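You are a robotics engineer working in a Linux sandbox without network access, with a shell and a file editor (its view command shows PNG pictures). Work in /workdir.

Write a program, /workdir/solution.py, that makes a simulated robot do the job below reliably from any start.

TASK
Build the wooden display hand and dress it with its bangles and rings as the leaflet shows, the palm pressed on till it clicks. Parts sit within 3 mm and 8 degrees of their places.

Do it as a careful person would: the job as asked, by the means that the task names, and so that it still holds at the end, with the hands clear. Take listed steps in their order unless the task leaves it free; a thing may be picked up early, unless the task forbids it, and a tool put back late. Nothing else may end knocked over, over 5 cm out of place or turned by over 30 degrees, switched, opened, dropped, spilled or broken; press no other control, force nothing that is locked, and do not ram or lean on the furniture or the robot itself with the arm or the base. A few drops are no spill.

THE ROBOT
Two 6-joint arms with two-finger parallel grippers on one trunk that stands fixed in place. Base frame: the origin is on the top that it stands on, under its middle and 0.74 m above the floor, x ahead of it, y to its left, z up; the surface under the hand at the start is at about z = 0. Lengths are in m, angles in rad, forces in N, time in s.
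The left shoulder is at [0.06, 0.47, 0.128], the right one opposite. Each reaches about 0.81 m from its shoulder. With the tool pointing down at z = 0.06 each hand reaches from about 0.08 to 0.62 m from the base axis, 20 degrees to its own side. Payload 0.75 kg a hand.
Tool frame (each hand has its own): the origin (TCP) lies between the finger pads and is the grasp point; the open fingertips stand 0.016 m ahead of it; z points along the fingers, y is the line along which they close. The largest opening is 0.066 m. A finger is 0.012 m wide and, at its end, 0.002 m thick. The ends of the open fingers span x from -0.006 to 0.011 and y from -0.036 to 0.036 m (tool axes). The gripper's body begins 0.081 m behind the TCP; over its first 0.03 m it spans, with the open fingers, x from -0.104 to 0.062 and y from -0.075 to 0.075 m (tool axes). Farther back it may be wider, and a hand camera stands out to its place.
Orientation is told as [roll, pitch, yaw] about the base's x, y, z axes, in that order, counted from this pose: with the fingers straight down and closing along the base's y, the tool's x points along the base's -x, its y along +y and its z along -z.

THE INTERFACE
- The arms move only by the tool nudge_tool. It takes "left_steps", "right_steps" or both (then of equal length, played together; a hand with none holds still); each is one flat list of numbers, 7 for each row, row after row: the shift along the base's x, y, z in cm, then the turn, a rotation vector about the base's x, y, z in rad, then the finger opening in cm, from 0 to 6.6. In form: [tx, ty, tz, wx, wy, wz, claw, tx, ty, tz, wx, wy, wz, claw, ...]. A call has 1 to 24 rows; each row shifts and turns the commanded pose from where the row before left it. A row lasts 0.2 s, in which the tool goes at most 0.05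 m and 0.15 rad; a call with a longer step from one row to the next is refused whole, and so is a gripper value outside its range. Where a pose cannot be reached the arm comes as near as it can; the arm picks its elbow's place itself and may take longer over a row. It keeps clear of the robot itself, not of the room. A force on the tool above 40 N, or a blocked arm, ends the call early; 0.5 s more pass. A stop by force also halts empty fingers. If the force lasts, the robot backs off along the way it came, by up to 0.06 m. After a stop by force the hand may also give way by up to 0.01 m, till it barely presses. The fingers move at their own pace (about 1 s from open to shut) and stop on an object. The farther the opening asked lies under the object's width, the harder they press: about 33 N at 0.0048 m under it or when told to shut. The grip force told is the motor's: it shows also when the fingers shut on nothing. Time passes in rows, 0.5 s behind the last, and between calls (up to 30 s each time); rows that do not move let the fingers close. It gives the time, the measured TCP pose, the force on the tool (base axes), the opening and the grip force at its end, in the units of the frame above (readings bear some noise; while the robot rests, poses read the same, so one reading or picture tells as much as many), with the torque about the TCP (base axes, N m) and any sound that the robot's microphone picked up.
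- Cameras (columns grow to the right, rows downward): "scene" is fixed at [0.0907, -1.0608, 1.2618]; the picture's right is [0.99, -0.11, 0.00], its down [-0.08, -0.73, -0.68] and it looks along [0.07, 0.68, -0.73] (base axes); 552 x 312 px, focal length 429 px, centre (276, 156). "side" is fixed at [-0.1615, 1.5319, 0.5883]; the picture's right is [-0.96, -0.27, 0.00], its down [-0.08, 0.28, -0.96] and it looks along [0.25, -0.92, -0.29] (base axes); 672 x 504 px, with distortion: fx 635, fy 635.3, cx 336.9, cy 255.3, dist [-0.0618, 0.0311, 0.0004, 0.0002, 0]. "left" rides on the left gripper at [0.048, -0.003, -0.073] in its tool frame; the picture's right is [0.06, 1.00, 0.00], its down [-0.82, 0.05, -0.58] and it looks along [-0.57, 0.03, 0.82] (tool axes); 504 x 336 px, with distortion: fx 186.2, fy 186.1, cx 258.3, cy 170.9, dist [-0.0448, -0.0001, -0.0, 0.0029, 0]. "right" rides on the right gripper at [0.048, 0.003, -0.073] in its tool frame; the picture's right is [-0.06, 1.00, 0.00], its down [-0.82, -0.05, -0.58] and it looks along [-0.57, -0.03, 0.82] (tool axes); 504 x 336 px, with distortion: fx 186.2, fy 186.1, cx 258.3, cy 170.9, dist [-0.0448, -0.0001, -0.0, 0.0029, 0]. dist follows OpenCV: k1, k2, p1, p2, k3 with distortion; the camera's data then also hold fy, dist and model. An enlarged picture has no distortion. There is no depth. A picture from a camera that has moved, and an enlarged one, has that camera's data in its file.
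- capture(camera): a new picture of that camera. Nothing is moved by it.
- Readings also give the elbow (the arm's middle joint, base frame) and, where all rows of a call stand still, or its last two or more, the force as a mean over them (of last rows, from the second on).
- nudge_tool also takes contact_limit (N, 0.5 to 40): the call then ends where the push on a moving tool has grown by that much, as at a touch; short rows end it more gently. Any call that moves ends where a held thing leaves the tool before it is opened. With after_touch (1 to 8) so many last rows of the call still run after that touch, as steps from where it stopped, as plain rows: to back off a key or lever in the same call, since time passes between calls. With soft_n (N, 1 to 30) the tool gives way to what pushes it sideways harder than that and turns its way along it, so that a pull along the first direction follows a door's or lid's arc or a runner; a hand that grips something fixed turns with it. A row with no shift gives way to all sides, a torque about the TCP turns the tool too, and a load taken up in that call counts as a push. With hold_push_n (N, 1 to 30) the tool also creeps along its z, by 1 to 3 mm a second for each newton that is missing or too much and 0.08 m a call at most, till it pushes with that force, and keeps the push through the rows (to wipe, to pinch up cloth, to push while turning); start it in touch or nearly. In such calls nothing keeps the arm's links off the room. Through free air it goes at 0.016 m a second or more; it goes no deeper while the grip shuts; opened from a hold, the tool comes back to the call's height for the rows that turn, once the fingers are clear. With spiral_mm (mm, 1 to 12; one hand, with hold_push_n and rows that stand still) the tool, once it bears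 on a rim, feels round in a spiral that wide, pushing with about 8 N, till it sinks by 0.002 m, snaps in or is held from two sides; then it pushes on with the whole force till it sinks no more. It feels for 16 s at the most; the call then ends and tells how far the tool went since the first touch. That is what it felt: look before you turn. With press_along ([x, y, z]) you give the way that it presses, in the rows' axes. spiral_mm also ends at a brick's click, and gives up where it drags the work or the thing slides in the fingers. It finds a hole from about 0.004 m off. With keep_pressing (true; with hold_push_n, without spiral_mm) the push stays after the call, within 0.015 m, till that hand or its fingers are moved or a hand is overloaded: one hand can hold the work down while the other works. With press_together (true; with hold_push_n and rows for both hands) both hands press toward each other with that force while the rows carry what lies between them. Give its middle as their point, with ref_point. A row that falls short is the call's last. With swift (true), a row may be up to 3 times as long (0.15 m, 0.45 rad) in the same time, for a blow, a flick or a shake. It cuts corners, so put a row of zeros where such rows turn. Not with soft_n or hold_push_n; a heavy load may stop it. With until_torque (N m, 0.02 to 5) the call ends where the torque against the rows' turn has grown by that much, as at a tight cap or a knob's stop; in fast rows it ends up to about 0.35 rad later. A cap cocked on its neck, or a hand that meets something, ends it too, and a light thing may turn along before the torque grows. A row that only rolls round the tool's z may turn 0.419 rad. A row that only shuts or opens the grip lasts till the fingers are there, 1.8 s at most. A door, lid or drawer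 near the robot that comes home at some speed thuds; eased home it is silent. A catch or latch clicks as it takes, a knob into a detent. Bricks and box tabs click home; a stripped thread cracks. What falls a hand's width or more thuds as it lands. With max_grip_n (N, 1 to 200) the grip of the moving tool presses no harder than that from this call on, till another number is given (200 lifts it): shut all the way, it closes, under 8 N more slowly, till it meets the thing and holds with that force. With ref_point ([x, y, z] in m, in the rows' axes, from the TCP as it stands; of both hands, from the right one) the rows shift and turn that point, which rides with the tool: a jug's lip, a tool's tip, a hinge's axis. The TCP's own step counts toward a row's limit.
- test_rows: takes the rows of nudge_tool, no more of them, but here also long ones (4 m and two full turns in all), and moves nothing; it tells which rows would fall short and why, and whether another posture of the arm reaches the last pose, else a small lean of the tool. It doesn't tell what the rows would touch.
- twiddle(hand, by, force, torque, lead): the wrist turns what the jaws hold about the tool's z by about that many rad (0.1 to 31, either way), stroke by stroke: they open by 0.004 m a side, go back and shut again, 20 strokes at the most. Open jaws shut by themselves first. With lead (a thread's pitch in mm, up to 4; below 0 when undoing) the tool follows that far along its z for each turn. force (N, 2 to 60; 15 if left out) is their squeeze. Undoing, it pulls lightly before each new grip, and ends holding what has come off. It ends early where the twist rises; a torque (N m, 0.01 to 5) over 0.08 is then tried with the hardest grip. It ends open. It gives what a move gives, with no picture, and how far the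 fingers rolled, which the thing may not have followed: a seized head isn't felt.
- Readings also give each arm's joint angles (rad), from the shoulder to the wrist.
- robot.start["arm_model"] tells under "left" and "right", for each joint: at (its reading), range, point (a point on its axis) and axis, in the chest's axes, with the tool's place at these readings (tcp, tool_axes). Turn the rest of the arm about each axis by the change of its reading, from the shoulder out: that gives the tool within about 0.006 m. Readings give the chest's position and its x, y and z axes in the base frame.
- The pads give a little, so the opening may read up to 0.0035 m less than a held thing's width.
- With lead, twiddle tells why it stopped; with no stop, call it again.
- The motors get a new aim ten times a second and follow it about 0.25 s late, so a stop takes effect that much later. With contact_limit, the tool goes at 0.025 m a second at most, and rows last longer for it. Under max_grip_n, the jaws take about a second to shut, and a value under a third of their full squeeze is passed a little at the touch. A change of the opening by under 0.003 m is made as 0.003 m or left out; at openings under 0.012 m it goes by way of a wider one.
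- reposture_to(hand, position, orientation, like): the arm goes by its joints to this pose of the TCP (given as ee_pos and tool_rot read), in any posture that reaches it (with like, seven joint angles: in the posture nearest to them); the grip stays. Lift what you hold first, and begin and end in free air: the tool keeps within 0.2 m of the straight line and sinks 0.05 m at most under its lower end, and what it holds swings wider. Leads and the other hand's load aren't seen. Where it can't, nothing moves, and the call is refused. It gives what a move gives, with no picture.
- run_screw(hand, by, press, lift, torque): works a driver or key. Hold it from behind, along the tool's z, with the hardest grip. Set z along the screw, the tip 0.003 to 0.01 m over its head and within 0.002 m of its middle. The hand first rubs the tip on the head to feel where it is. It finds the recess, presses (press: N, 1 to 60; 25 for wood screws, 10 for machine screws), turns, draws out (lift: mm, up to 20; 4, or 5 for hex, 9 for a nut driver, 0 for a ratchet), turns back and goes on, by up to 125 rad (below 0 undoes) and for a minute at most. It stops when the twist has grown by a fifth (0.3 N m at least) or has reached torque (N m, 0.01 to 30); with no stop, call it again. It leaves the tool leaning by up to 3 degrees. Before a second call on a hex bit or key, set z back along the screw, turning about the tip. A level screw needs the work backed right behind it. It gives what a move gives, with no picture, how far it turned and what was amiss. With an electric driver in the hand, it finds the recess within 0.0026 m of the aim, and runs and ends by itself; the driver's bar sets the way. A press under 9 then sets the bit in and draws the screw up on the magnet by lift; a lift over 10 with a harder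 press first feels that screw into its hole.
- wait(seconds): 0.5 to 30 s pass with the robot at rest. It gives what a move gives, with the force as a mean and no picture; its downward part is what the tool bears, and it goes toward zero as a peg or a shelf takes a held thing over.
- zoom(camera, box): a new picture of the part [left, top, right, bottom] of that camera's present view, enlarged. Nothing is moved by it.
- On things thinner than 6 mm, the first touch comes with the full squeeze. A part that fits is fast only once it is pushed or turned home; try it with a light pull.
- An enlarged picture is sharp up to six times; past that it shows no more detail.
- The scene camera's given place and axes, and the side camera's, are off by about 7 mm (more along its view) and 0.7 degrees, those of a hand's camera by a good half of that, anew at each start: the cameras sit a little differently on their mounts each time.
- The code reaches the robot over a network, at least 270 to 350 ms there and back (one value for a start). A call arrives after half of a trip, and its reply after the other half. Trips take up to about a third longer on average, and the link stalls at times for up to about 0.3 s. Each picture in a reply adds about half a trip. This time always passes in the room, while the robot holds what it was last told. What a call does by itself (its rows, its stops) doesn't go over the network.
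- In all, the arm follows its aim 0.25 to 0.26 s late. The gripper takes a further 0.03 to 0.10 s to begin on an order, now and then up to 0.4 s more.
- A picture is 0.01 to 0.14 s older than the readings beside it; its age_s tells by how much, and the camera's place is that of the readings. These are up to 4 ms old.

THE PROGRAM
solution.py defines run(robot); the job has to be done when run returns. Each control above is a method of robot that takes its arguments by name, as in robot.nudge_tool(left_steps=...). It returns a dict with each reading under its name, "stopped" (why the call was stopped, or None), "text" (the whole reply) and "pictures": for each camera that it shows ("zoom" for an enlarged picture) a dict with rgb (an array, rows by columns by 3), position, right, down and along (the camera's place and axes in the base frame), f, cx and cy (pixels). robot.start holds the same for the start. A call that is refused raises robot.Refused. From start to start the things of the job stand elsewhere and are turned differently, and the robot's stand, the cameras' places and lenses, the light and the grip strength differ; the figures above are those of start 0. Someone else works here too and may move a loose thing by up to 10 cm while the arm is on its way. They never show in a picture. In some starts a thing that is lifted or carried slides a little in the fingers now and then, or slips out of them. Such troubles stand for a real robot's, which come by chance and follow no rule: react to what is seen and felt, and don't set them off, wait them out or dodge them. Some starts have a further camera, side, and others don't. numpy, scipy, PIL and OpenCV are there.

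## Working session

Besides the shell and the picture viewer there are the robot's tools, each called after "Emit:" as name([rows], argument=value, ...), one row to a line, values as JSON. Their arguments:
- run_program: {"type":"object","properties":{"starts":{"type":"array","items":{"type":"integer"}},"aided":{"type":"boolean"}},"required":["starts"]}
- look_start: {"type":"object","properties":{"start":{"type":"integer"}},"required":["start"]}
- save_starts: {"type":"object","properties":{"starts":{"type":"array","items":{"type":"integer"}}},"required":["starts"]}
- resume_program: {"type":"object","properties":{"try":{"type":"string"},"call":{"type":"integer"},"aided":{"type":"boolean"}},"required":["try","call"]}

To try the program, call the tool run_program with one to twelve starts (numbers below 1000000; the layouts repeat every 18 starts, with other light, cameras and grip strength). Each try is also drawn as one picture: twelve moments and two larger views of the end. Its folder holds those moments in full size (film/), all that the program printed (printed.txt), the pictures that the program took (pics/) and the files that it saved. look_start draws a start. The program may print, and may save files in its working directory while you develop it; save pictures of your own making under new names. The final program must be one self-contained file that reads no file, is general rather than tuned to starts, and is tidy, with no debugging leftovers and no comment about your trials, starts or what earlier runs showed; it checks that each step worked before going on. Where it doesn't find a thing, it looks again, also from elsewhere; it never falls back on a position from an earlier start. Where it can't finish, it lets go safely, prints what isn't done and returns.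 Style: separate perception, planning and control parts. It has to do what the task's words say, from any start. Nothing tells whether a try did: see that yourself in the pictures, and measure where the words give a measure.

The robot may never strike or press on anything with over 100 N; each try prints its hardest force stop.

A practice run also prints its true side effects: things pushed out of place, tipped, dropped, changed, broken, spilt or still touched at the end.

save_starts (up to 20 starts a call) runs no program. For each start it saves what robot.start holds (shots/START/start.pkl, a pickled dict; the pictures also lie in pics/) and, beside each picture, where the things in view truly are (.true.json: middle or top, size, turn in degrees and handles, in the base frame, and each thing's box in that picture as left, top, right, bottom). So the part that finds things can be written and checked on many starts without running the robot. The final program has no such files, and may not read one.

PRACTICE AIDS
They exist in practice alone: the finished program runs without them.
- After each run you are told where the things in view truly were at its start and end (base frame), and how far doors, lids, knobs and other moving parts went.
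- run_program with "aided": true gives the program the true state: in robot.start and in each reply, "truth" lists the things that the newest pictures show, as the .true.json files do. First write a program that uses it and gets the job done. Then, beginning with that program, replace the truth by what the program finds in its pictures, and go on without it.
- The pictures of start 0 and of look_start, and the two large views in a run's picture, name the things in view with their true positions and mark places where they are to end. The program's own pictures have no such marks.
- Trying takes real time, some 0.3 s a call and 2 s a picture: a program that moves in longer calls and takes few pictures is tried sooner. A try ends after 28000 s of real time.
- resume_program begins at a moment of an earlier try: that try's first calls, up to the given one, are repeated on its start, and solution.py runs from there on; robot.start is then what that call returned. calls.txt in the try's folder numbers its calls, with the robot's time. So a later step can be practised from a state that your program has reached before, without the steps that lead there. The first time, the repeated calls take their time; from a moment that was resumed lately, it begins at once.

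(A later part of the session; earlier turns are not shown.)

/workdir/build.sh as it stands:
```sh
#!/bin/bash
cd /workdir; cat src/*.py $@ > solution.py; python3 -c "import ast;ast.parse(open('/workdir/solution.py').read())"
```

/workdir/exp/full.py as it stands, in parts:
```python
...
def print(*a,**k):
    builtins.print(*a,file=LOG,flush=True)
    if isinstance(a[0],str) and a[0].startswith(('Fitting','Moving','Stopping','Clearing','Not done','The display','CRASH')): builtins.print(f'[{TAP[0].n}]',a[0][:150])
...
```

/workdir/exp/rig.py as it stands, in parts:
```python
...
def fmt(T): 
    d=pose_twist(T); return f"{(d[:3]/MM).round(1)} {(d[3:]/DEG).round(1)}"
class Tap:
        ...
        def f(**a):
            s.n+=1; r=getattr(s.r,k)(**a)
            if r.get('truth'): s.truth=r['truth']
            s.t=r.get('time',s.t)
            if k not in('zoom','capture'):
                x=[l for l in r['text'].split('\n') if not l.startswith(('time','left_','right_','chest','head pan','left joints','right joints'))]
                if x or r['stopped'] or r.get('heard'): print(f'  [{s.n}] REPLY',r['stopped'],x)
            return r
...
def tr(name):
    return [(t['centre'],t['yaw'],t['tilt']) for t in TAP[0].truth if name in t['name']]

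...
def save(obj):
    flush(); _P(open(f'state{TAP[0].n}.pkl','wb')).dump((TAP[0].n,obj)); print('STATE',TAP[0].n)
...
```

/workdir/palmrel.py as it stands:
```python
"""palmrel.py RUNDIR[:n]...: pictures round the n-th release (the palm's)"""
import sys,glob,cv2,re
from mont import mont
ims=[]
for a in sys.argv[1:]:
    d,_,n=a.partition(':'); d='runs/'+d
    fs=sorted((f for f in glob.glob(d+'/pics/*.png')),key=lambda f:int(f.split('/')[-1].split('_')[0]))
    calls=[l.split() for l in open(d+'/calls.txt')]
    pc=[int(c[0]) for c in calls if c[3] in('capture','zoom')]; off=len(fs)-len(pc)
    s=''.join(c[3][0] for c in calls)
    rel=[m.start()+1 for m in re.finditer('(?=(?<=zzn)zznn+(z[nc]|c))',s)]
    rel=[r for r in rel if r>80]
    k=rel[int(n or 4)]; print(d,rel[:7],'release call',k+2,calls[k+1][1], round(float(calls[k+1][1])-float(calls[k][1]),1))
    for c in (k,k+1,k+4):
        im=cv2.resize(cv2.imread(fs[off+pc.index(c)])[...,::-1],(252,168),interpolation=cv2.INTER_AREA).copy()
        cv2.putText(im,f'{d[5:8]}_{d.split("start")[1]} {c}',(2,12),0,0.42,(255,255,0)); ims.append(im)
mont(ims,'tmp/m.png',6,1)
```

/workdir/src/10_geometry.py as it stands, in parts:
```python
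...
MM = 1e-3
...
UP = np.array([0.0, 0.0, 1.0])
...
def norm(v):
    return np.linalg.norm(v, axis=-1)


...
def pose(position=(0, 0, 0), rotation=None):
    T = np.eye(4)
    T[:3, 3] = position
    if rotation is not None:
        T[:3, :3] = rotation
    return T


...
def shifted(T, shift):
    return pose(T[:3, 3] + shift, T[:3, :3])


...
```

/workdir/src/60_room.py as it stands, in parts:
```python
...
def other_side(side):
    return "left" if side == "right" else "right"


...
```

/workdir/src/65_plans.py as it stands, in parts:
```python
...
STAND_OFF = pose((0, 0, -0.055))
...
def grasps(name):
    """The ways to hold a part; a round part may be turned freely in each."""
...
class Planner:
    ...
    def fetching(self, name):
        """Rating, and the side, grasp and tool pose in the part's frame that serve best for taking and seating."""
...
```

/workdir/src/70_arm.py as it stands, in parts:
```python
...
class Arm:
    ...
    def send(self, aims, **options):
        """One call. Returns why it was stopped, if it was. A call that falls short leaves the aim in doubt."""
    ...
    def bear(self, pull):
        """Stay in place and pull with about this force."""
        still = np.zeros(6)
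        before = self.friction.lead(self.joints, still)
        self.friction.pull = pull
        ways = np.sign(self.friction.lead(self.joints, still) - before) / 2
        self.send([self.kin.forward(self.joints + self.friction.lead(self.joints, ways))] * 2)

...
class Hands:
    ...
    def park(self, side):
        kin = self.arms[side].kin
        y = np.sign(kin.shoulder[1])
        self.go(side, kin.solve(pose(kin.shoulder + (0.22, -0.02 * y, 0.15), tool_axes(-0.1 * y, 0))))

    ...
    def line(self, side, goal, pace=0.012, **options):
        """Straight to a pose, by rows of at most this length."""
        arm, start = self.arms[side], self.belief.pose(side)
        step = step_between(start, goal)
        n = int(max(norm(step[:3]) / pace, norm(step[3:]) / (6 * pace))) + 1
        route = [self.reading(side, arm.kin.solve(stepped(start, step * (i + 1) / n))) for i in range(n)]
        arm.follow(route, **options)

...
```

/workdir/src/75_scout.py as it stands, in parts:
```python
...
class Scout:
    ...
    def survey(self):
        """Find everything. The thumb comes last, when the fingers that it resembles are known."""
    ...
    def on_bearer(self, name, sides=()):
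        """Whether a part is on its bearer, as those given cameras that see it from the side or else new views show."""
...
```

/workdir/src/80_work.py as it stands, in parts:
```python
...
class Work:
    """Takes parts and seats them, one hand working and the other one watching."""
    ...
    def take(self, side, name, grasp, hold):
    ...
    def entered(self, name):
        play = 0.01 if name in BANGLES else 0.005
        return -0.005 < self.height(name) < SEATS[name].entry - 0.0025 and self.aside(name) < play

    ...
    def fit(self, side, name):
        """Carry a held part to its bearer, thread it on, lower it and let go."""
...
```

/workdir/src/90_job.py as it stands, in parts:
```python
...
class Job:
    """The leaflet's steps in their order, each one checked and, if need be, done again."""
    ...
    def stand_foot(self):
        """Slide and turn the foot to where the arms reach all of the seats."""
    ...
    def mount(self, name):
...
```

View /workdir/tmp/m.png

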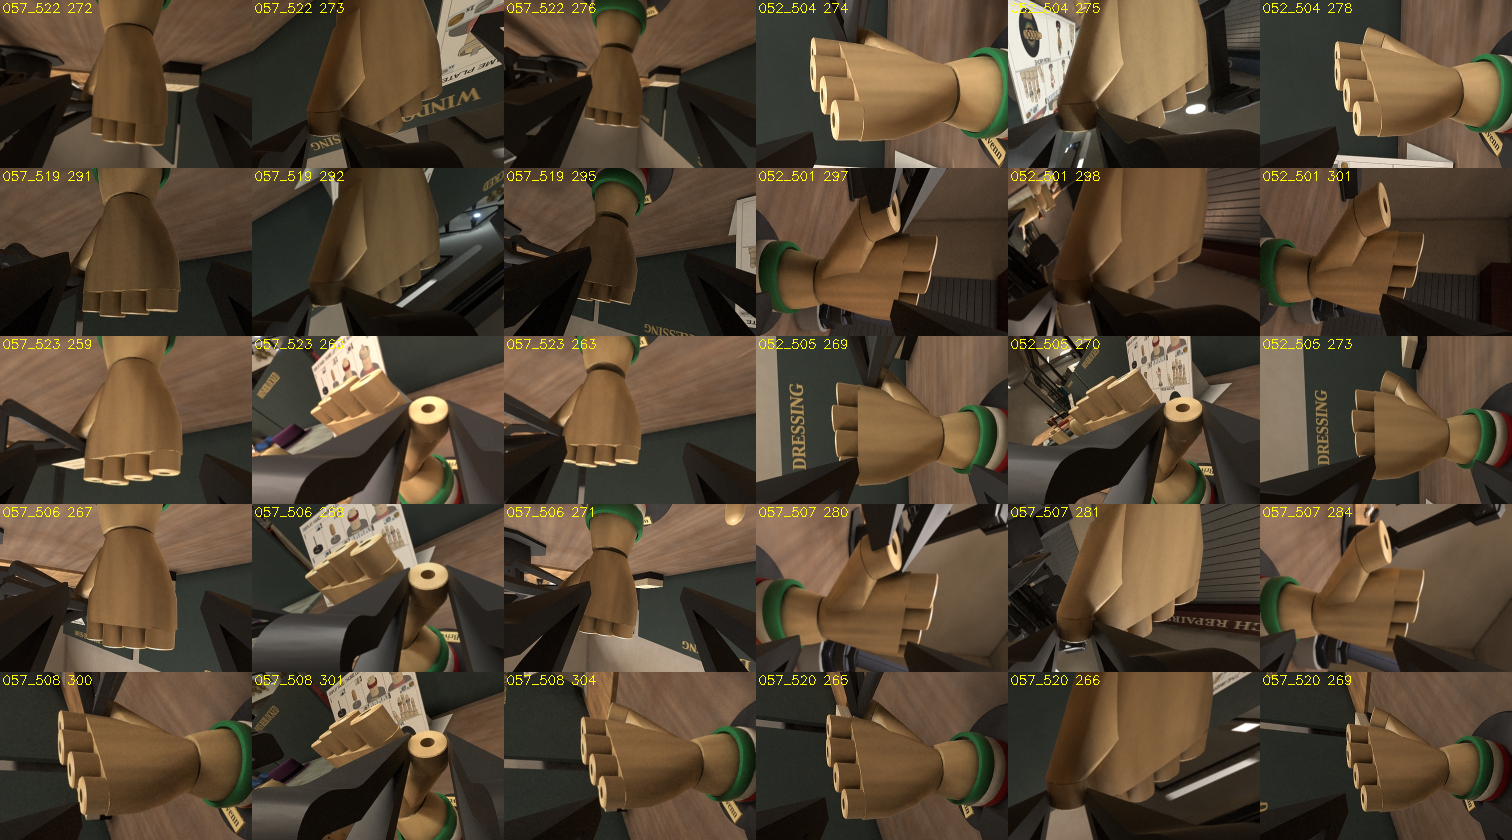

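```bash
cd /workdir; cat src/70_arm.py; cat exp/probe503.py; cat exp/rig.py; grep -n "SOCKETS\b" -A3 src/30_shapes.py | head -40; grep -n "def palm" -A22 src/30_shapes.py; grep -n "def jaw_section" -A10 src/30_shapes.py
```

```text
# ======================================================================================
# Control: one arm
# ======================================================================================

MOST_DRAG = 28.0


class Trouble(Exception):
    """A step did not work."""


def rows_for(step):
    return int(max(norm(step[:3]) / 0.049, norm(step[3:]) / 0.148)) + 1


class Friction:
    """How far each joint's aim has to lead it, for its sag and its friction. A Kalman filter learns it."""

    LOCAL = 0.004

    def __init__(self, kin):
        self.kin, self.pull = kin, np.zeros(3)
        self.values = np.r_[-9, -4, -2.5, -5, -8, 0, 2.3, 7, 8, 1, 2.5, 2.5, 0, 1.9, 0.3, 20, 1, 0, np.zeros(12)] * 1e-3
        self.cov = np.diag(np.r_[0, 1, 1, 5, 5, 0, 1, 3, 3, 1, 1.5, 1.5, 0, 0.6, 0.8, 8, 2, 0,
                                 np.full(6, 1), np.full(6, 4)] * 1e-3) ** 2

    def terms(self, joints, ways):
        """Sag, friction, friction under load, an error of the aim itself, and what holds near this posture alone."""
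        burden, J = self.kin.burden(joints, self.pull), self.kin.jacobian(joints)
        J[3:] = self.kin.forward(joints)[:3, :3].T @ J[3:]
        return np.hstack([np.diag(burden), np.diag(ways), np.diag(ways * np.abs(burden)),
                          np.linalg.solve(J.T @ J + 1e-4 * np.eye(6), J.T), np.eye(6)])

    def doubt_aim(self, deviations):
        self.cov[18:24, 18:24] += np.diag(deviations) ** 2

    def lead(self, joints, ways):
        return self.terms(joints, ways) @ self.values

    def learn(self, joints, ways, lead, travel):
        """The joints that have just moved show the lead which their way needs."""
        self.doubt_aim(spread(0.15, 0.03))
        self.cov[-6:, -6:] += np.eye(6) * self.LOCAL ** 2 * min(travel / 0.5 + 0.01, 1)
        for terms, seen in zip(self.terms(joints, ways)[ways != 0], lead[ways != 0]):
            gap = seen - terms @ self.values
            gain = self.cov @ terms / (terms @ self.cov @ terms + 0.0025 ** 2 + 0.1 * gap ** 2)
            self.values = self.values + gain * gap
            self.cov = self.cov - np.outer(gain, terms @ self.cov)


class Arm:
    """Turns the joints' waypoints into rows and keeps the readings."""

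    def __init__(self, robot, side, fellows):
        self.robot, self.side, self.fellows = robot, side, fellows
        self.kin = Kinematics(robot.start["arm_model"][side], np.array(robot.start["chest position"]))
        self.friction = Friction(self.kin)
        self.read(robot.start)
        self.claw, self.clicks = min(self.opening, OPEN), 0
        self.aim = self.kin.forward(self.joints - (0, 0.010, 0.008, 0, 0, 0))

    def stand_at(self, T):
        self.pose, self.joints = T, self.kin.solve(T)

    def read(self, reply):
        turn = Rotation.from_euler("xyz", reply[self.side + "_tool_rot"]).as_matrix()
        self.stand_at(pose(reply[self.side + "_ee_pos"], turn @ ry(np.pi)))
        self.force = np.array(reply[self.side + "_contact_force"])
        self.opening = reply[self.side + "_opening"]

    def send(self, aims, **options):
        """One call. Returns why it was stopped, if it was. A call that falls short leaves the aim in doubt."""
        rows = []
        for before, aim in zip([self.aim, *aims], aims):
            step = step_between(before, aim)
            n = rows_for(step)
            rows += [*(step[:3] * 100 / n), *(step[3:] / n), self.claw * 100] * n
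        reply = self.robot.nudge_tool(**{self.side + "_steps": [round(float(x), 5) for x in rows]}, **options)
        self.aim = aims[-1]
        for arm in self.fellows.values():
            arm.read(reply)
        if reply["stopped"] or "out of reach" in reply["text"]:
            self.aim = self.kin.forward(self.joints + self.friction.lead(self.joints, np.zeros(6)))
            self.friction.doubt_aim(spread(7, 1.5))
        self.clicks += any(sound in str(reply.get("heard")) for sound in ("snap", "click"))
        return reply["stopped"]

    def grip(self, opening, **options):
        self.claw = float(np.clip(opening, 0, OPEN))
        self.send([self.aim], **options)

    def holds(self):
        return self.claw == 0 and self.opening > 1.2 * MM

    def lead(self):
        return self.kin.solve(self.aim) - self.joints

    def bear(self, pull):
        """Stay in place and pull with about this force."""
        still = np.zeros(6)
        before = self.friction.lead(self.joints, still)
        self.friction.pull = pull
        ways = np.sign(self.friction.lead(self.joints, still) - before) / 2
        self.send([self.kin.forward(self.joints + self.friction.lead(self.joints, ways))] * 2)

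    def follow(self, waypoints, rest=1, free=True):
        """One row for each waypoint. A joint that keeps its way keeps at least the lead that it has."""
        start, lead = self.joints, self.lead()
        push = lead - self.friction.lead(start, np.zeros(6))
        aims, last = [], start
        for joints in waypoints:
            ways = np.sign(joints - last) * (np.abs(joints - last) > 0.0012)
            sag = self.friction.lead(joints, np.zeros(6))
            needed = self.friction.lead(joints, np.ones(6)) - sag
            kept = ways * push * (np.abs(joints - start) < 0.03)
            push = np.where(ways != 0, ways * np.maximum(needed, kept), push)
            last = np.where(ways != 0, joints, last)
            aim, before = self.kin.forward(last + sag + push), aims[-1] if aims else self.aim
            step = step_between(before, aim)
            n = rows_for(step)
            aims += [stepped(before, step * (i + 1) / n) for i in range(n)]
        aims += aims[-1:] * rest
        for part in np.array_split(aims, -(-len(aims) // 24)):
            if stopped := self.send(part):
                raise Trouble(f"the {self.side} arm was {stopped}")
        if free:
            moved = self.joints - (waypoints[-7] if len(waypoints) > 7 else start)
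            ways = np.sign(moved) * (np.abs(moved) > 0.005) * (moved * push > 0)
            self.friction.learn(self.joints, ways, self.lead(), np.abs(self.joints - start).max())

    def travel(self, route):
        """Along a route of joint waypoints, easing in and out."""
        fine = np.vstack([np.linspace(a, b, 25)[1:] for a, b in zip(route, route[1:])])
        fine = np.vstack([route[0], fine])
        poses = [self.kin.forward(joints) for joints in fine]
        steps = np.array([step_between(a, b) for a, b in zip(poses, poses[1:])])
        rows = np.max([norm(steps[:, :3]) / 0.042, norm(steps[:, 3:]) / 0.135,
                       np.abs(np.diff(fine, axis=0)).max(1) / 0.2], 0)
        clock = np.r_[0, np.cumsum(rows)]
        n = int(clock[-1]) + 3
        pace = np.minimum(np.minimum(np.arange(n) + 1, np.arange(n)[::-1] + 0.6) / 2.5, 1)
        marks = np.cumsum(pace) / pace.sum() * clock[-1]
        self.follow(np.array([np.interp(marks, clock, column) for column in fine.T]).T)


class Hands:
    """Moves the hands to true poses, as the belief has them."""

    def __init__(self, arms, belief):
        self.arms, self.belief = arms, belief

    def reading(self, side, joints):
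        return joints - self.belief.joint_error(side, joints)

    def go(self, side, joints):
        """By a free path."""
        arm = self.arms[side]
        route = Room(self.belief, side, max(arm.opening, arm.claw)).path(self.belief.true_joints(side), joints)
        if route is None:
            raise Trouble(f"the {side} arm has no free path")
        arm.travel([self.reading(side, q) for q in route])

    def park(self, side):
        kin = self.arms[side].kin
        y = np.sign(kin.shoulder[1])
        self.go(side, kin.solve(pose(kin.shoulder + (0.22, -0.02 * y, 0.15), tool_axes(-0.1 * y, 0))))

    def reach(self, side, poses):
        """Go to the first of some tool poses, with the other arm out of the way of all of them."""
        joints = [self.arms[side].kin.solve(T) for T in poses]
        way = np.linspace(self.belief.true_joints(side), joints[0], 12)
        room = Room(self.belief, side)
        if any(room.apart(q) < 0.04 for q in (*joints, *way[2:])):
            self.park(other_side(side))
        self.go(side, joints[0])

    def withdraw(self, side):
        """Back an empty hand out of where it is and raise it over the things on the table."""
        kin, room = self.arms[side].kin, Room(self.belief, side)
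        here = self.belief.pose(side)
        if room.clearance(kin.solve(here)) < 0.012:
            ways = (here @ STAND_OFF, shifted(here, UP * 0.05))
            self.line(side, max(ways, key=lambda T: room.clearance(kin.solve(T))), 0.008, free=False)
        here = self.belief.pose(side)
        if here[2, 3] < 0.18:
            raised = kin.solve(shifted(here, UP * (0.2 - here[2, 3])))
            if kin.margin(raised) > 0 and room.clearance(raised) > 0.025:
                self.go(side, raised)
            else:
                self.park(side)

    def line(self, side, goal, pace=0.012, **options):
        """Straight to a pose, by rows of at most this length."""
        arm, start = self.arms[side], self.belief.pose(side)
        step = step_between(start, goal)
        n = int(max(norm(step[:3]) / pace, norm(step[3:]) / (6 * pace))) + 1
        route = [self.reading(side, arm.kin.solve(stepped(start, step * (i + 1) / n))) for i in range(n)]
        arm.follow(route, **options)

    def shift(self, side, shift, pace=0.012, **options):
        self.line(side, shifted(self.belief.pose(side), shift), pace, **options)

    def drag(self, side, goal, lift, force):
        """Straight to a pose against a rubbing load. Returns the force that this seems to need."""
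        way = unit((goal - self.belief.pose(side))[:3, 3] * (1, 1, 0))
        self.arms[side].bear(UP * lift + way * force)
        self.line(side, goal, 0.008, rest=0, free=False)
        lag = (goal - self.belief.pose(side))[:3, 3] @ way
        return np.clip(force + min(300 * lag, MOST_DRAG - norm(self.arms[side].force)), 0, 12)

    def levers(self, side, point):
        """How the joints shift and turn a point that rides on the hand."""
        J = self.arms[side].kin.jacobian(self.belief.true_joints(side))
        J[:3] += np.cross(J[3:].T, self.belief.pose(side)[:3, :3] @ point).T
        return J

    def settle(self, side, goal, point, axis=UP, across=0.5 * MM, along=1.8 * MM, tries=8):
        """Work a point that rides on the hand to its place; the light joints do the fine work."""
        arm = self.arms[side]
        weights = np.eye(6) / (1.3 * DEG)
        weights[:3, :3] = (np.eye(3) - np.outer(axis, axis)) / across + np.outer(axis, axis) / along
        for attempt in range(tries + 1):
            error = weights @ step_between(self.belief.pose(side) @ pose(point), goal @ pose(point))
            if max(norm(error[:3]), norm(error[3:])) < 1 + 0.1 * attempt:
                return True
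            if attempt == tries:
                return False
            J = weights @ self.levers(side, point)
            reluctance = np.diag(np.square([120, 150, 120, 30, 30, 30])) / max(1, error @ error / 9)
            change = np.linalg.solve(J.T @ J + reluctance, J.T @ error)
            arm.follow([arm.joints + np.clip(0.85 * change, -0.08, 0.08)])

    def dip(self, side, goal, point, axis, gap, depth):
        """Enter a hole with the shoulder joint alone, so that no other joint jerks the point aside."""
        way = self.levers(side, point)[:3, 1]
        rate = -way @ axis
        self.settle(side, shifted(goal, -way * gap / rate), point, unit(way))
        gap = (apply(self.belief.pose(side), point) - apply(goal, point)) @ axis
        arm = self.arms[side]
        arm.follow(np.linspace(arm.joints, arm.joints + np.eye(6)[1] * (gap + depth) / rate, 5)[1:], free=False)

    def wiggle(self, side, axes):
        """Circle the aim about the third axis, so that a chamfer slides off the rim that it bears on."""
        arm = self.arms[side]
        circles = [axes @ rz(1.05 * i)[:, 0] * radius for i, radius in enumerate(np.linspace(2, 4.8, 15) * MM)]
        arm.send([shifted(arm.aim, shift) for shift in (*circles, 0, 0)])


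import numpy as np
def run(robot):
    def go(rows,**k):
        return robot.nudge_tool(left_steps=[float(x) for r in rows for x in (*r,0)],**k)
    last=[None]
    def state(r):
        t=robot.capture(camera='right')['truth']
        f=[x for x in t if 'finger' in x['name'] or 'thumb' in x['name']]; ring=[x for x in t if 'ring' in x['name'] and x['centre'][2]>.1][0]
        if len(f)<5 or min(x['centre'][2] for x in f)<.16: print('EJECTED'); raise SystemExit
        y=np.array([x['yaw'] for x in f]); d=0*y if last[0] is None else (y-last[0]+180)%360-180; last[0]=y
        s=np.abs(d[[0,2,3,4]]).max(); o=(np.array(ring['centre'])-f[2]['centre'])*1e3
        return ring['centre'][2]*1e3, f"{ring['centre'][2]*1e3:.0f}"+(f"[spin {s:.0f} t{f[1]['tilt']} o {o[0]:.0f},{o[1]:.0f} op {r['left_opening']*1e3:.1f}]" if s>2 else ''),o
    print(state(robot.start))
    out=[]
    try:
        for k in range(8):
            out=[]
            for way in (1,-1):
                for i in range(12):
                    z,s,o=state(go([(0,0,way*(.5 if i==0 and (k or way<0) else .22),0,0,0)])); out.append(s)
                    if z>=252 if way>0 else z<=244: break
            print(' '.join(out),o[:2].round())
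    except SystemExit: print(out)
def wrap(a): return (a+np.pi)%(2*np.pi)-np.pi
import pickle, time, sys
np.set_printoptions(precision=1,suppress=True,linewidth=170)
_src=open('/workdir/dev.py').read()
exec(_src[_src.index('def truth_scene'):_src.index('def fit_group')])
def fmt(T): 
    d=pose_twist(T); return f"{(d[:3]/MM).round(1)} {(d[3:]/DEG).round(1)}"
class Tap:
    """dev wrapper: counts calls, keeps truth, prints unusual reply lines"""
    def __init__(s,robot): s.r=robot; s.start=robot.start; s.Refused=robot.Refused; s.n=0; s.truth=robot.start.get('truth'); s.t=0
    def __getattr__(s,k):
        def f(**a):
            s.n+=1; r=getattr(s.r,k)(**a)
            if r.get('truth'): s.truth=r['truth']
            s.t=r.get('time',s.t)
            if k not in('zoom','capture'):
                x=[l for l in r['text'].split('\n') if not l.startswith(('time','left_','right_','chest','head pan','left joints','right joints'))]
                if x or r['stopped'] or r.get('heard'): print(f'  [{s.n}] REPLY',r['stopped'],x)
            return r
        return f
_absorb=Belief.absorb; _fitinit=Fit.__init__; _pic=Eyes.picture; TAP=[None]; SHOTS=[]
def _p(self,side,*a,**k):
    flush(); p=_pic(self,side,*a,**k); p.n=TAP[0].n; SHOTS.append((p,[])); return p
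def _f(self,picture,shape,*a,**k):
    _fitinit(self,picture,shape,*a,**k); self.used=False
    if SHOTS and SHOTS[-1][0] is picture: SHOTS[-1][1].append(self)
def _a(self,name,fit):
    fit.used=True; _absorb(self,name,fit)
_confirm=Eyes.accept
def _c(self,name,f,least):
    r=_confirm(self,name,f,least); picture=f.picture
    if f.share>0.05: print(f"    [{picture.n}] {picture.camera[0]} {name}: {'ok' if r else 'NO'} sup {f.support:.2f} sh {f.share:.2f} sur {f.surprise:.1f} d {(f.twist[:3]/MM).round(1)} -> {fmt(self.belief.locals[name])}")
    return r
_track=Eyes.track
def _t(self,picture,name):
    c=self.belief.cov.copy(); f=_track(self,picture,name)
    if not np.allclose(c,self.belief.cov,atol=1e-12): print(f'    [{picture.n}] MOVED {name}')
    return f
def flush():
    while SHOTS:
        p,fits=SHOTS.pop(); im=p.rgb.copy()
        for f in fits:
            if len(f.outline) and (f.used or len(fits)<8):
                for x,w in zip(f.outline.at(f.placed)[1],np.resize(getattr(f,'weights',[0]),len(f.outline))):
                    if p.holds(x): im[int(x[1]+.5),int(x[0]+.5)]=((0,255,255) if w>0.4 else (0,0,255)) if f.used else (255,0,255)
        cv2.imwrite(f'v{p.n:04d}.png',im[...,::-1])
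Eyes.picture=_p; Fit.__init__=_f; Belief.absorb=_a; Eyes.accept=_c; Eyes.track=_t
def all_truth(robot):
    import glob; sys.path.insert(0,'/workdir'); from truth_all import things
    have=[int(d.split('/')[-1]) for d in glob.glob('/workdir/shots/*')]; T=list(robot.start['truth'])
    same=lambda t,u:u['name']==t['name'] and norm(np.array(u['centre'])-t['centre'])<0.006
    lay=max(range(18),key=lambda s:sum(any(same(t,u) for u in T) for t in things(s)))
    for s in have:
        if s%18==lay:
            for t in things(s):
                if not any(same(t,u) for u in T): T.append(t)
    return T
def rig(robot):
    robot=TAP[0]=Tap(robot); arms={}
    for s in('left','right'): arms[s]=Arm(robot,s,arms)
    B=Belief(arms); return robot,arms,B,Eyes(robot,arms,B),Hands(arms,B)
def seed(B,truth):
    S=truth_scene(truth); flat=spread((3,3,0.1),(0.05,0.05,2))
    get=lambda n:[T for a,T,m in S if m==n]
    for k,n in (('foot','display foot'),('wrist','wooden wrist'),('palm','wooden palm'),('thumb','wooden thumb')): B.put(k,None,get(n)[0],flat)
    B.loosen('palm',spread(0.7,0.7))
    for k,T in zip(BANGLES,get('resin bangle')): B.put(k,None,T,flat)
    B.put('board',None,get('long wooden finger')[0]@pose((0,-.0335,-.022)),flat)
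    for k,i in (('index',0),('little',1),('middle',2),('third',4)): B.put(k,'board',pose(np.array(BOARD_HOLES[i])*MM),spread((.4,.4,.2),(1,1,0)))
    for (k,_,_),p in zip(RINGS,BOARD_POSTS): B.put(k,'board',pose(np.array(p)*MM),spread((.5,.5,.2),.2))
    for t in truth:
        if t['name']=='leaflet': B.put('leaflet',None,pose((*t['centre'][:2],0),rz(t['yaw']*DEG)),flat)
def tr(name):
    return [(t['centre'],t['yaw'],t['tilt']) for t in TAP[0].truth if name in t['name']]

_send=Arm.send; MOVES=[]
def _s(self,aims,**o):
    r=_send(self,aims,**o); lead=self.kin.solve(self.aim)-self.joints
    MOVES.append(dict(n=TAP[0].n,side=self.side,aim=self.aim,q=self.joints,F=self.force,leads=np.array([self.friction.lead(self.joints,k*np.ones(6)) for k in(-1,1)])))
    who=[f.name for f in __import__('traceback').extract_stack()[-6:-1] if f.name not in('follow','send','run','<module>')]
    print(f"  [{TAP[0].n}] {TAP[0].t:.0f}s {self.side[0]} {'.'.join(who[-3:])} rows {len(aims)} F {self.force} lead {(lead*1e3).round().astype(int)} op {self.opening*1e3:.1f}")
    return r
Arm.send=_s
if 'Work' in globals():
    _sight=Work.sight
    def _si(self,side,name,*a,**k):
        o0=seat_offset(self.belief,name); r=_sight(self,side,name,*a,**k); o=seat_offset(self.belief,name)
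        print(f'  OFFSET {name} before {(o0[0]/MM).round(1)} now {(o[0]/MM).round(1)} tilt {o[1]/DEG:.1f} entry {SEATS[name].entry/MM:.0f}'); return r
    Work.sight=_si

class _P(pickle.Pickler):
    def persistent_id(s,o):
        if isinstance(o,Tap): return 'robot'
        if isinstance(o,type) and globals().get(o.__name__) is o and o.__module__==Tap.__module__: return o.__name__
class _U(pickle.Unpickler):
    def persistent_load(s,k): return TAP[0] if k=='robot' else globals()[k]
def save(obj):
    flush(); _P(open(f'state{TAP[0].n}.pkl','wb')).dump((TAP[0].n,obj)); print('STATE',TAP[0].n)
def restore(robot,path):
    TAP[0]=Tap(robot); TAP[0].n,obj=_U(open(path,'rb')).load(); return TAP[0],obj

_bg=Finder.best_guess
def _b(self,picture,name,parent,guesses,*a):
    t=time.process_time(); n=len(SHOTS[-1][1]); r=_bg(self,picture,name,parent,guesses,*a); f=r[0]
    if SHOTS[-1][0] is picture: SHOTS[-1][1][n:]=[f]
    if parent!='board': print(f"    [{picture.n}] GUESS {name} x{len(guesses)} sup {f.support:.2f} sh {f.share:.2f} sur {f.surprise:.1f} score {f.score:.0f} at {fmt(self.belief.pose(picture.camera)@f.placed)} {time.process_time()-t:.1f}s")
    return r
Finder.best_guess=_b
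TN={'foot':'display foot','board':'peg board','palm':'wooden palm','wrist':'wooden wrist','thumb':'wooden thumb','index':'medium','third':'medium','middle':'long','little':'short','leaflet':'leaflet','case':'case'}
def compare(B,truth):
    out=[]
    for n in B.things():
        c=[t for t in truth if TN.get(n,n.split()[-1]) in t['name']]
        if c:
            t=min(c,key=lambda t:norm(B.middle(n)-t['centre'])); e=norm((B.middle(n)-t['centre'])[:2]) if n!='leaflet' else norm((B.pose(n)[:3,3]-t['centre'])[:2])
            y=wrap(heading(B.pose(n)[:3,0])-t['yaw']*DEG)/DEG if n in('foot','board','palm','leaflet') else 0
            out.append(f"{n[:4]} {e*1e3:.0f}"+(f"/{y:.0f}" if y else ''))
    return ' '.join(out)
84:SOCKETS = {"thumb": pose((-63.7, 0, 60.8), ry(-24.5 * DEG)), "index": pose((-34.5, 0, 89)),
85-           "middle": pose((-11.5, 0, 92)), "third": pose((11.5, 0, 89)), "little": pose((34.5, 0, 86))}
86-DIGITS = {"thumb": (10, 50, [0.5]), "index": (7.9, 66, [0.41, 0.7]), "middle": (7.9, 80, [0.41, 0.7]),
87-          "third": (7.9, 66, [0.41, 0.7]), "little": (7, 50, [0.41, 0.7])}
--
106:    neck = apply(SOCKETS["thumb"], lathe([(11.8, -15.5), (0, -15.5)], 32))
107-    ball = np.array([oval(0, 0, 8, x=-15), oval(13.4, 13.4, 8, x=-15), oval(20.2, 13, 31.6, x=-36), *neck])
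108-    knuckles = []
109:    for name, T in SOCKETS.items():
110-        r, low = (11.8, -15.5) if name == "thumb" else (11, 72 - T[2, 3])
111-        knuckles.append(apply(T, lathe([(r, low), (r, -0.8), (r - 0.8, 0), (4.4, 0), (4.4, -14), (0, -14)])))
112-    return Shape(body, slot, ball, *knuckles)
102:def palm_shape():
103-    body = np.array([oval(*s) for s in ((0, 0, 0), (20.8, 18.8, 0), (35.7, 16, 26), (45, 13, 50), (46.5, 12, 72),
104-                                        (0, 0, 72))])
105-    slot = bar([(0, 0, 3), (6.5, 3, 3), (6.5, 3, -0.05), (7.5, 4, -0.05)])
106-    neck = apply(SOCKETS["thumb"], lathe([(11.8, -15.5), (0, -15.5)], 32))
107-    ball = np.array([oval(0, 0, 8, x=-15), oval(13.4, 13.4, 8, x=-15), oval(20.2, 13, 31.6, x=-36), *neck])
108-    knuckles = []
109-    for name, T in SOCKETS.items():
110-        r, low = (11.8, -15.5) if name == "thumb" else (11, 72 - T[2, 3])
111-        knuckles.append(apply(T, lathe([(r, low), (r, -0.8), (r - 0.8, 0), (4.4, 0), (4.4, -14), (0, -14)])))
112-    return Shape(body, slot, ball, *knuckles)
113-
114-
115-FOOT = Shape(lathe([(0, 0), (66, 0), (66, FOOT_TOP - 1), (65, FOOT_TOP), (0, FOOT_TOP)], 64),
116-             bar([(6, 2.5, FOOT_TOP), (6, 2.5, ROD_TOP - 4.5), (4.5, 1, ROD_TOP), (0, 0, ROD_TOP)]),
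117-             bar([(25.5, 8.3, 20.6), (25.5, 8.3, 20.9), (0, 0, 20.9)]) + (0, -50.2, 0))
118-WRIST = Shape(lathe([(7, 1), (7, 0), (28.5, 0), (28.5, 40), (27.5, 50), (25.5, 60), (21, WRIST_TOP),
119-                     (7, WRIST_TOP), (7, 1)], 40))
120-BANGLE = Shape(lathe([(30.2, 1), (30.2, 0), (33.6, 0), (34.5, 4), (34.5, 11), (33.6, BANGLE_TOP),
121-                      (30.2, BANGLE_TOP), (30.2, 1)], 48))
122-RING = Shape(lathe([(8.9, 1), (8.9, 0), (11.3, 0), (11.3, RING_TOP), (8.9, RING_TOP), (8.9, 1)]))
123-PALM = palm_shape()
124-BOARD_HOLES = [(x, 33.5, 22) for x in (-86, -43, 0, 43, 86)]
136:def jaw_section(back):
137-    """Least and greatest x, inner face and thickness of a jaw, this far behind its tip."""
138-    return (max(JAW_X - 5.2 - 0.4 * back, -28), JAW_X + 5.2 + 0.195 * back + max(back - 52, 0) * 0.4,
139-            0.1 * back - 0.1, min(1.3 + 0.37 * back, 19))
140-
141-
142-def jaws_shape(opening, backs):
143-    lofts = []
144-    for side in (1, -1):
145-        rings = []
146-        for back in backs:
```

```bash
cd /workdir && cat exp/full.py | head -40; cat src/50_belief.py | sed -n 1,140p | grep -n "def \|\"\"\"" 
```

```text
import builtins, traceback
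_mount=Job.mount; _slide=Work.slide; _survey=Scout.survey; _run=run; SAID=[]
def _m(self,name):
    print('=====',name); save(self); _mount(self,name); o=seat_offset(self.belief,name)
    print('DONE',name,o[0]/MM,round(o[1]/DEG,1),'TRUE',TAP[0].truth and tr(TN.get(name,name.split()[-1])))
def _sl(self,side,grasp,a,b):
    f=lambda T:f"{(T[:2,3]*1e3).round()} {heading(T[:3,0])/DEG:.0f}"
    print('SLIDE',side,f(a),'->',f(b),'tilt %.0f z %.0f'%(angle_between(grasp.pose[:3,2],-UP)/DEG,grasp.pose[2,3]*1e3)); _slide(self,side,grasp,a,b); print('SLID',f(self.belief.pose('foot')))
def _su(self):
    _survey(self); print('SURVEYED',TAP[0].n,[f"{n} {(self.belief.middle(n)[:2]*1e3).round()} {heading(self.belief.pose(n)[:3,0])/DEG:.0f}" for n in self.belief.things() if not self.belief.parents[n]],sorted(round(float(v),2) for v in self.finder.redness.values()),[int(self.belief.locals[n][0,3]*1e3) for n in (*FINGERS,'gold ring','silver ring','blue ring')])
Job.mount=_m; Work.slide=_sl; Scout.survey=_su
Job.__getstate__=lambda s:{k:v for k,v in vars(s).items() if k!='troubles'}
LOG=open('log.txt','w')
def print(*a,**k):
    builtins.print(*a,file=LOG,flush=True)
    if isinstance(a[0],str) and a[0].startswith(('Fitting','Moving','Stopping','Clearing','Not done','The display','CRASH')): builtins.print(f'[{TAP[0].n}]',a[0][:150])
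def run(robot):
    TAP[0]=Tap(robot)
    try: _run(TAP[0])
    except Exception as e: print(traceback.format_exc()); print('CRASH '+repr(e))
    finally: flush(); pickle.dump(MOVES,open('moves.pkl','wb'))
6:def spread(shift, turn):
7:    """Standard deviations of a twist, from mm and degrees (one value, or one for each axis)."""
11:def adjoint(T):
17:    """A Kalman filter over the joints' errors and a tree of poses that hangs on the table and the hands."""
23:    def __init__(self, arms):
33:    def __contains__(self, name):
34:        """Whether the place of a thing, and of all that it rests on, is known."""
38:    def grow(self, name, deviations):
44:    def things(self):
47:    def lacks_parts(self):
50:    def root(self, name):
51:        """The hand that a thing hangs on, or None."""
56:    def bearers(self, name):
57:        """All that a thing rests on or hangs from, the lowest first."""
61:    def resting_on(self, bearer):
64:    def put(self, name, parent, local, deviations, pivot=None):
65:        """Believe a pose afresh. The deviations are along the parent's axes."""
73:    def loosen(self, name, deviations, pivot=None):
74:        """The thing may have moved this much, turning about a point of its parent."""
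79:    def hang(self, name, parent, deviations, pivot=None):
82:    def supposing(self, name, place):
83:        """A belief to plan with, in which a thing rests on the table at another place."""
88:    def turn(self, name, angle):
89:        """Turn a thing about its own axis and keep what is known of its place."""
96:    def rename(self, old, new):
97:        """Deal the same names out anew."""
101:    def error_map(self, side, joints):
102:        """Joint errors are an offset, a bend under the arm's weight and slack that changes with the posture."""
105:    def joint_error(self, side, joints):
108:    def true_joints(self, side):
112:    def pose(self, name):
119:    def between(self, a, b):
122:    def middle(self, name):
125:    def motion(self, name):
126:        """How each unknown moves a frame, as a twist in the base frame."""
137:    def relative(self, a, b):
140:    def doubt(self, a, b):
```

```bash
cd /workdir && cat > exp/release.py <<'E'
METHODS=[('shift+unload',7,3,True),('plain7',7,0,False),('shift',7,3,False),('shift+unload',7,3,True),('unload',7,0,True),('plain7',7,0,False),('wide',32,0,False)]
CUR=[None]; _let=Work.let_go
def say(*a): builtins.print(*a); print(*a)
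def foot_true(side):
    TAP[0].capture(camera=other_side(side)); f,p=tr('foot'),tr('palm')
    return np.array([*np.array(f[0][0][:2])*1e3,f[0][1],p[0][0][2]*1e3,p[0][1]]) if f and p else np.full(5,np.nan)
def _lg(self,side,name,back=STAND_OFF):
    if name!='palm': return _let(self,side,name,back)
    tag,more,shift,unload=CUR[0]; arm,B=self.arms[side],self.belief
    R=B.pose(side)[:3,:3]; out=R[:,1]*np.sign(R[:,1]@-B.pose('palm')[:3,0])
    F=lambda:np.array([arm.force@out,arm.force@R[:,2],arm.force[2]]).round().astype(int)
    t0=foot_true(side); save(JOB[0]); n=TAP[0].n; f0=F(); p0=arm.pose[:3,3]
    if unload: arm.bear(np.zeros(3))
    f1=F(); arm.claw=arm.opening+more*MM; arm.send([shifted(arm.aim,out*shift*MM)]*(2 if shift else 1))
    f2=F(); t1=foot_true(side); d=(arm.pose[:3,3]-p0)*1e3
    self.hands.line(side,B.pose(side)@back,0.008); t2=foot_true(side)
    say(f'[{n}] {tag}: F {f0} {f1} {f2} end {F()} tool out {d@out:.1f} dz {d[2]:.1f} | open {t1-t0} | back {t2-t0}')
    if norm((t2-t0)[:2])>20: raise SystemExit
Work.let_go=_lg; JOB=[None]
def _run(robot):
    job=JOB[0]=Job(robot); B=job.belief
    for side in job.arms: job.hands.shift(side,UP*0.05,0.03); job.hands.park(side)
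    job.scout.survey(); job.stand_foot(); job.mount('wrist')
    side,grasp,hold=job.work.planner.fetching('palm')[1]
    say('foot',fmt(B.pose('foot')),side,'grasp',list(product((1,-1),(13,19,25),(0,10,20),(90,-90)))[int(np.argmin([np.abs(g.pose-hold).sum() for g in grasps('palm')]))])
    try:
        for m in METHODS:
            CUR[0]=m; job.work.take(side,'palm',grasp,hold)
            if job.work.entered('palm'): job.hands.shift(side,UP*0.04,0.004,free=False)
            job.work.fit(side,'palm')
            if not job.scout.on_bearer('palm',[other_side(side)]): say('not on bearer'); break
    except SystemExit: say('STUCK')
E
./build.sh exp/rig.py exp/full.py exp/release.py
```

```text
(no output)
```

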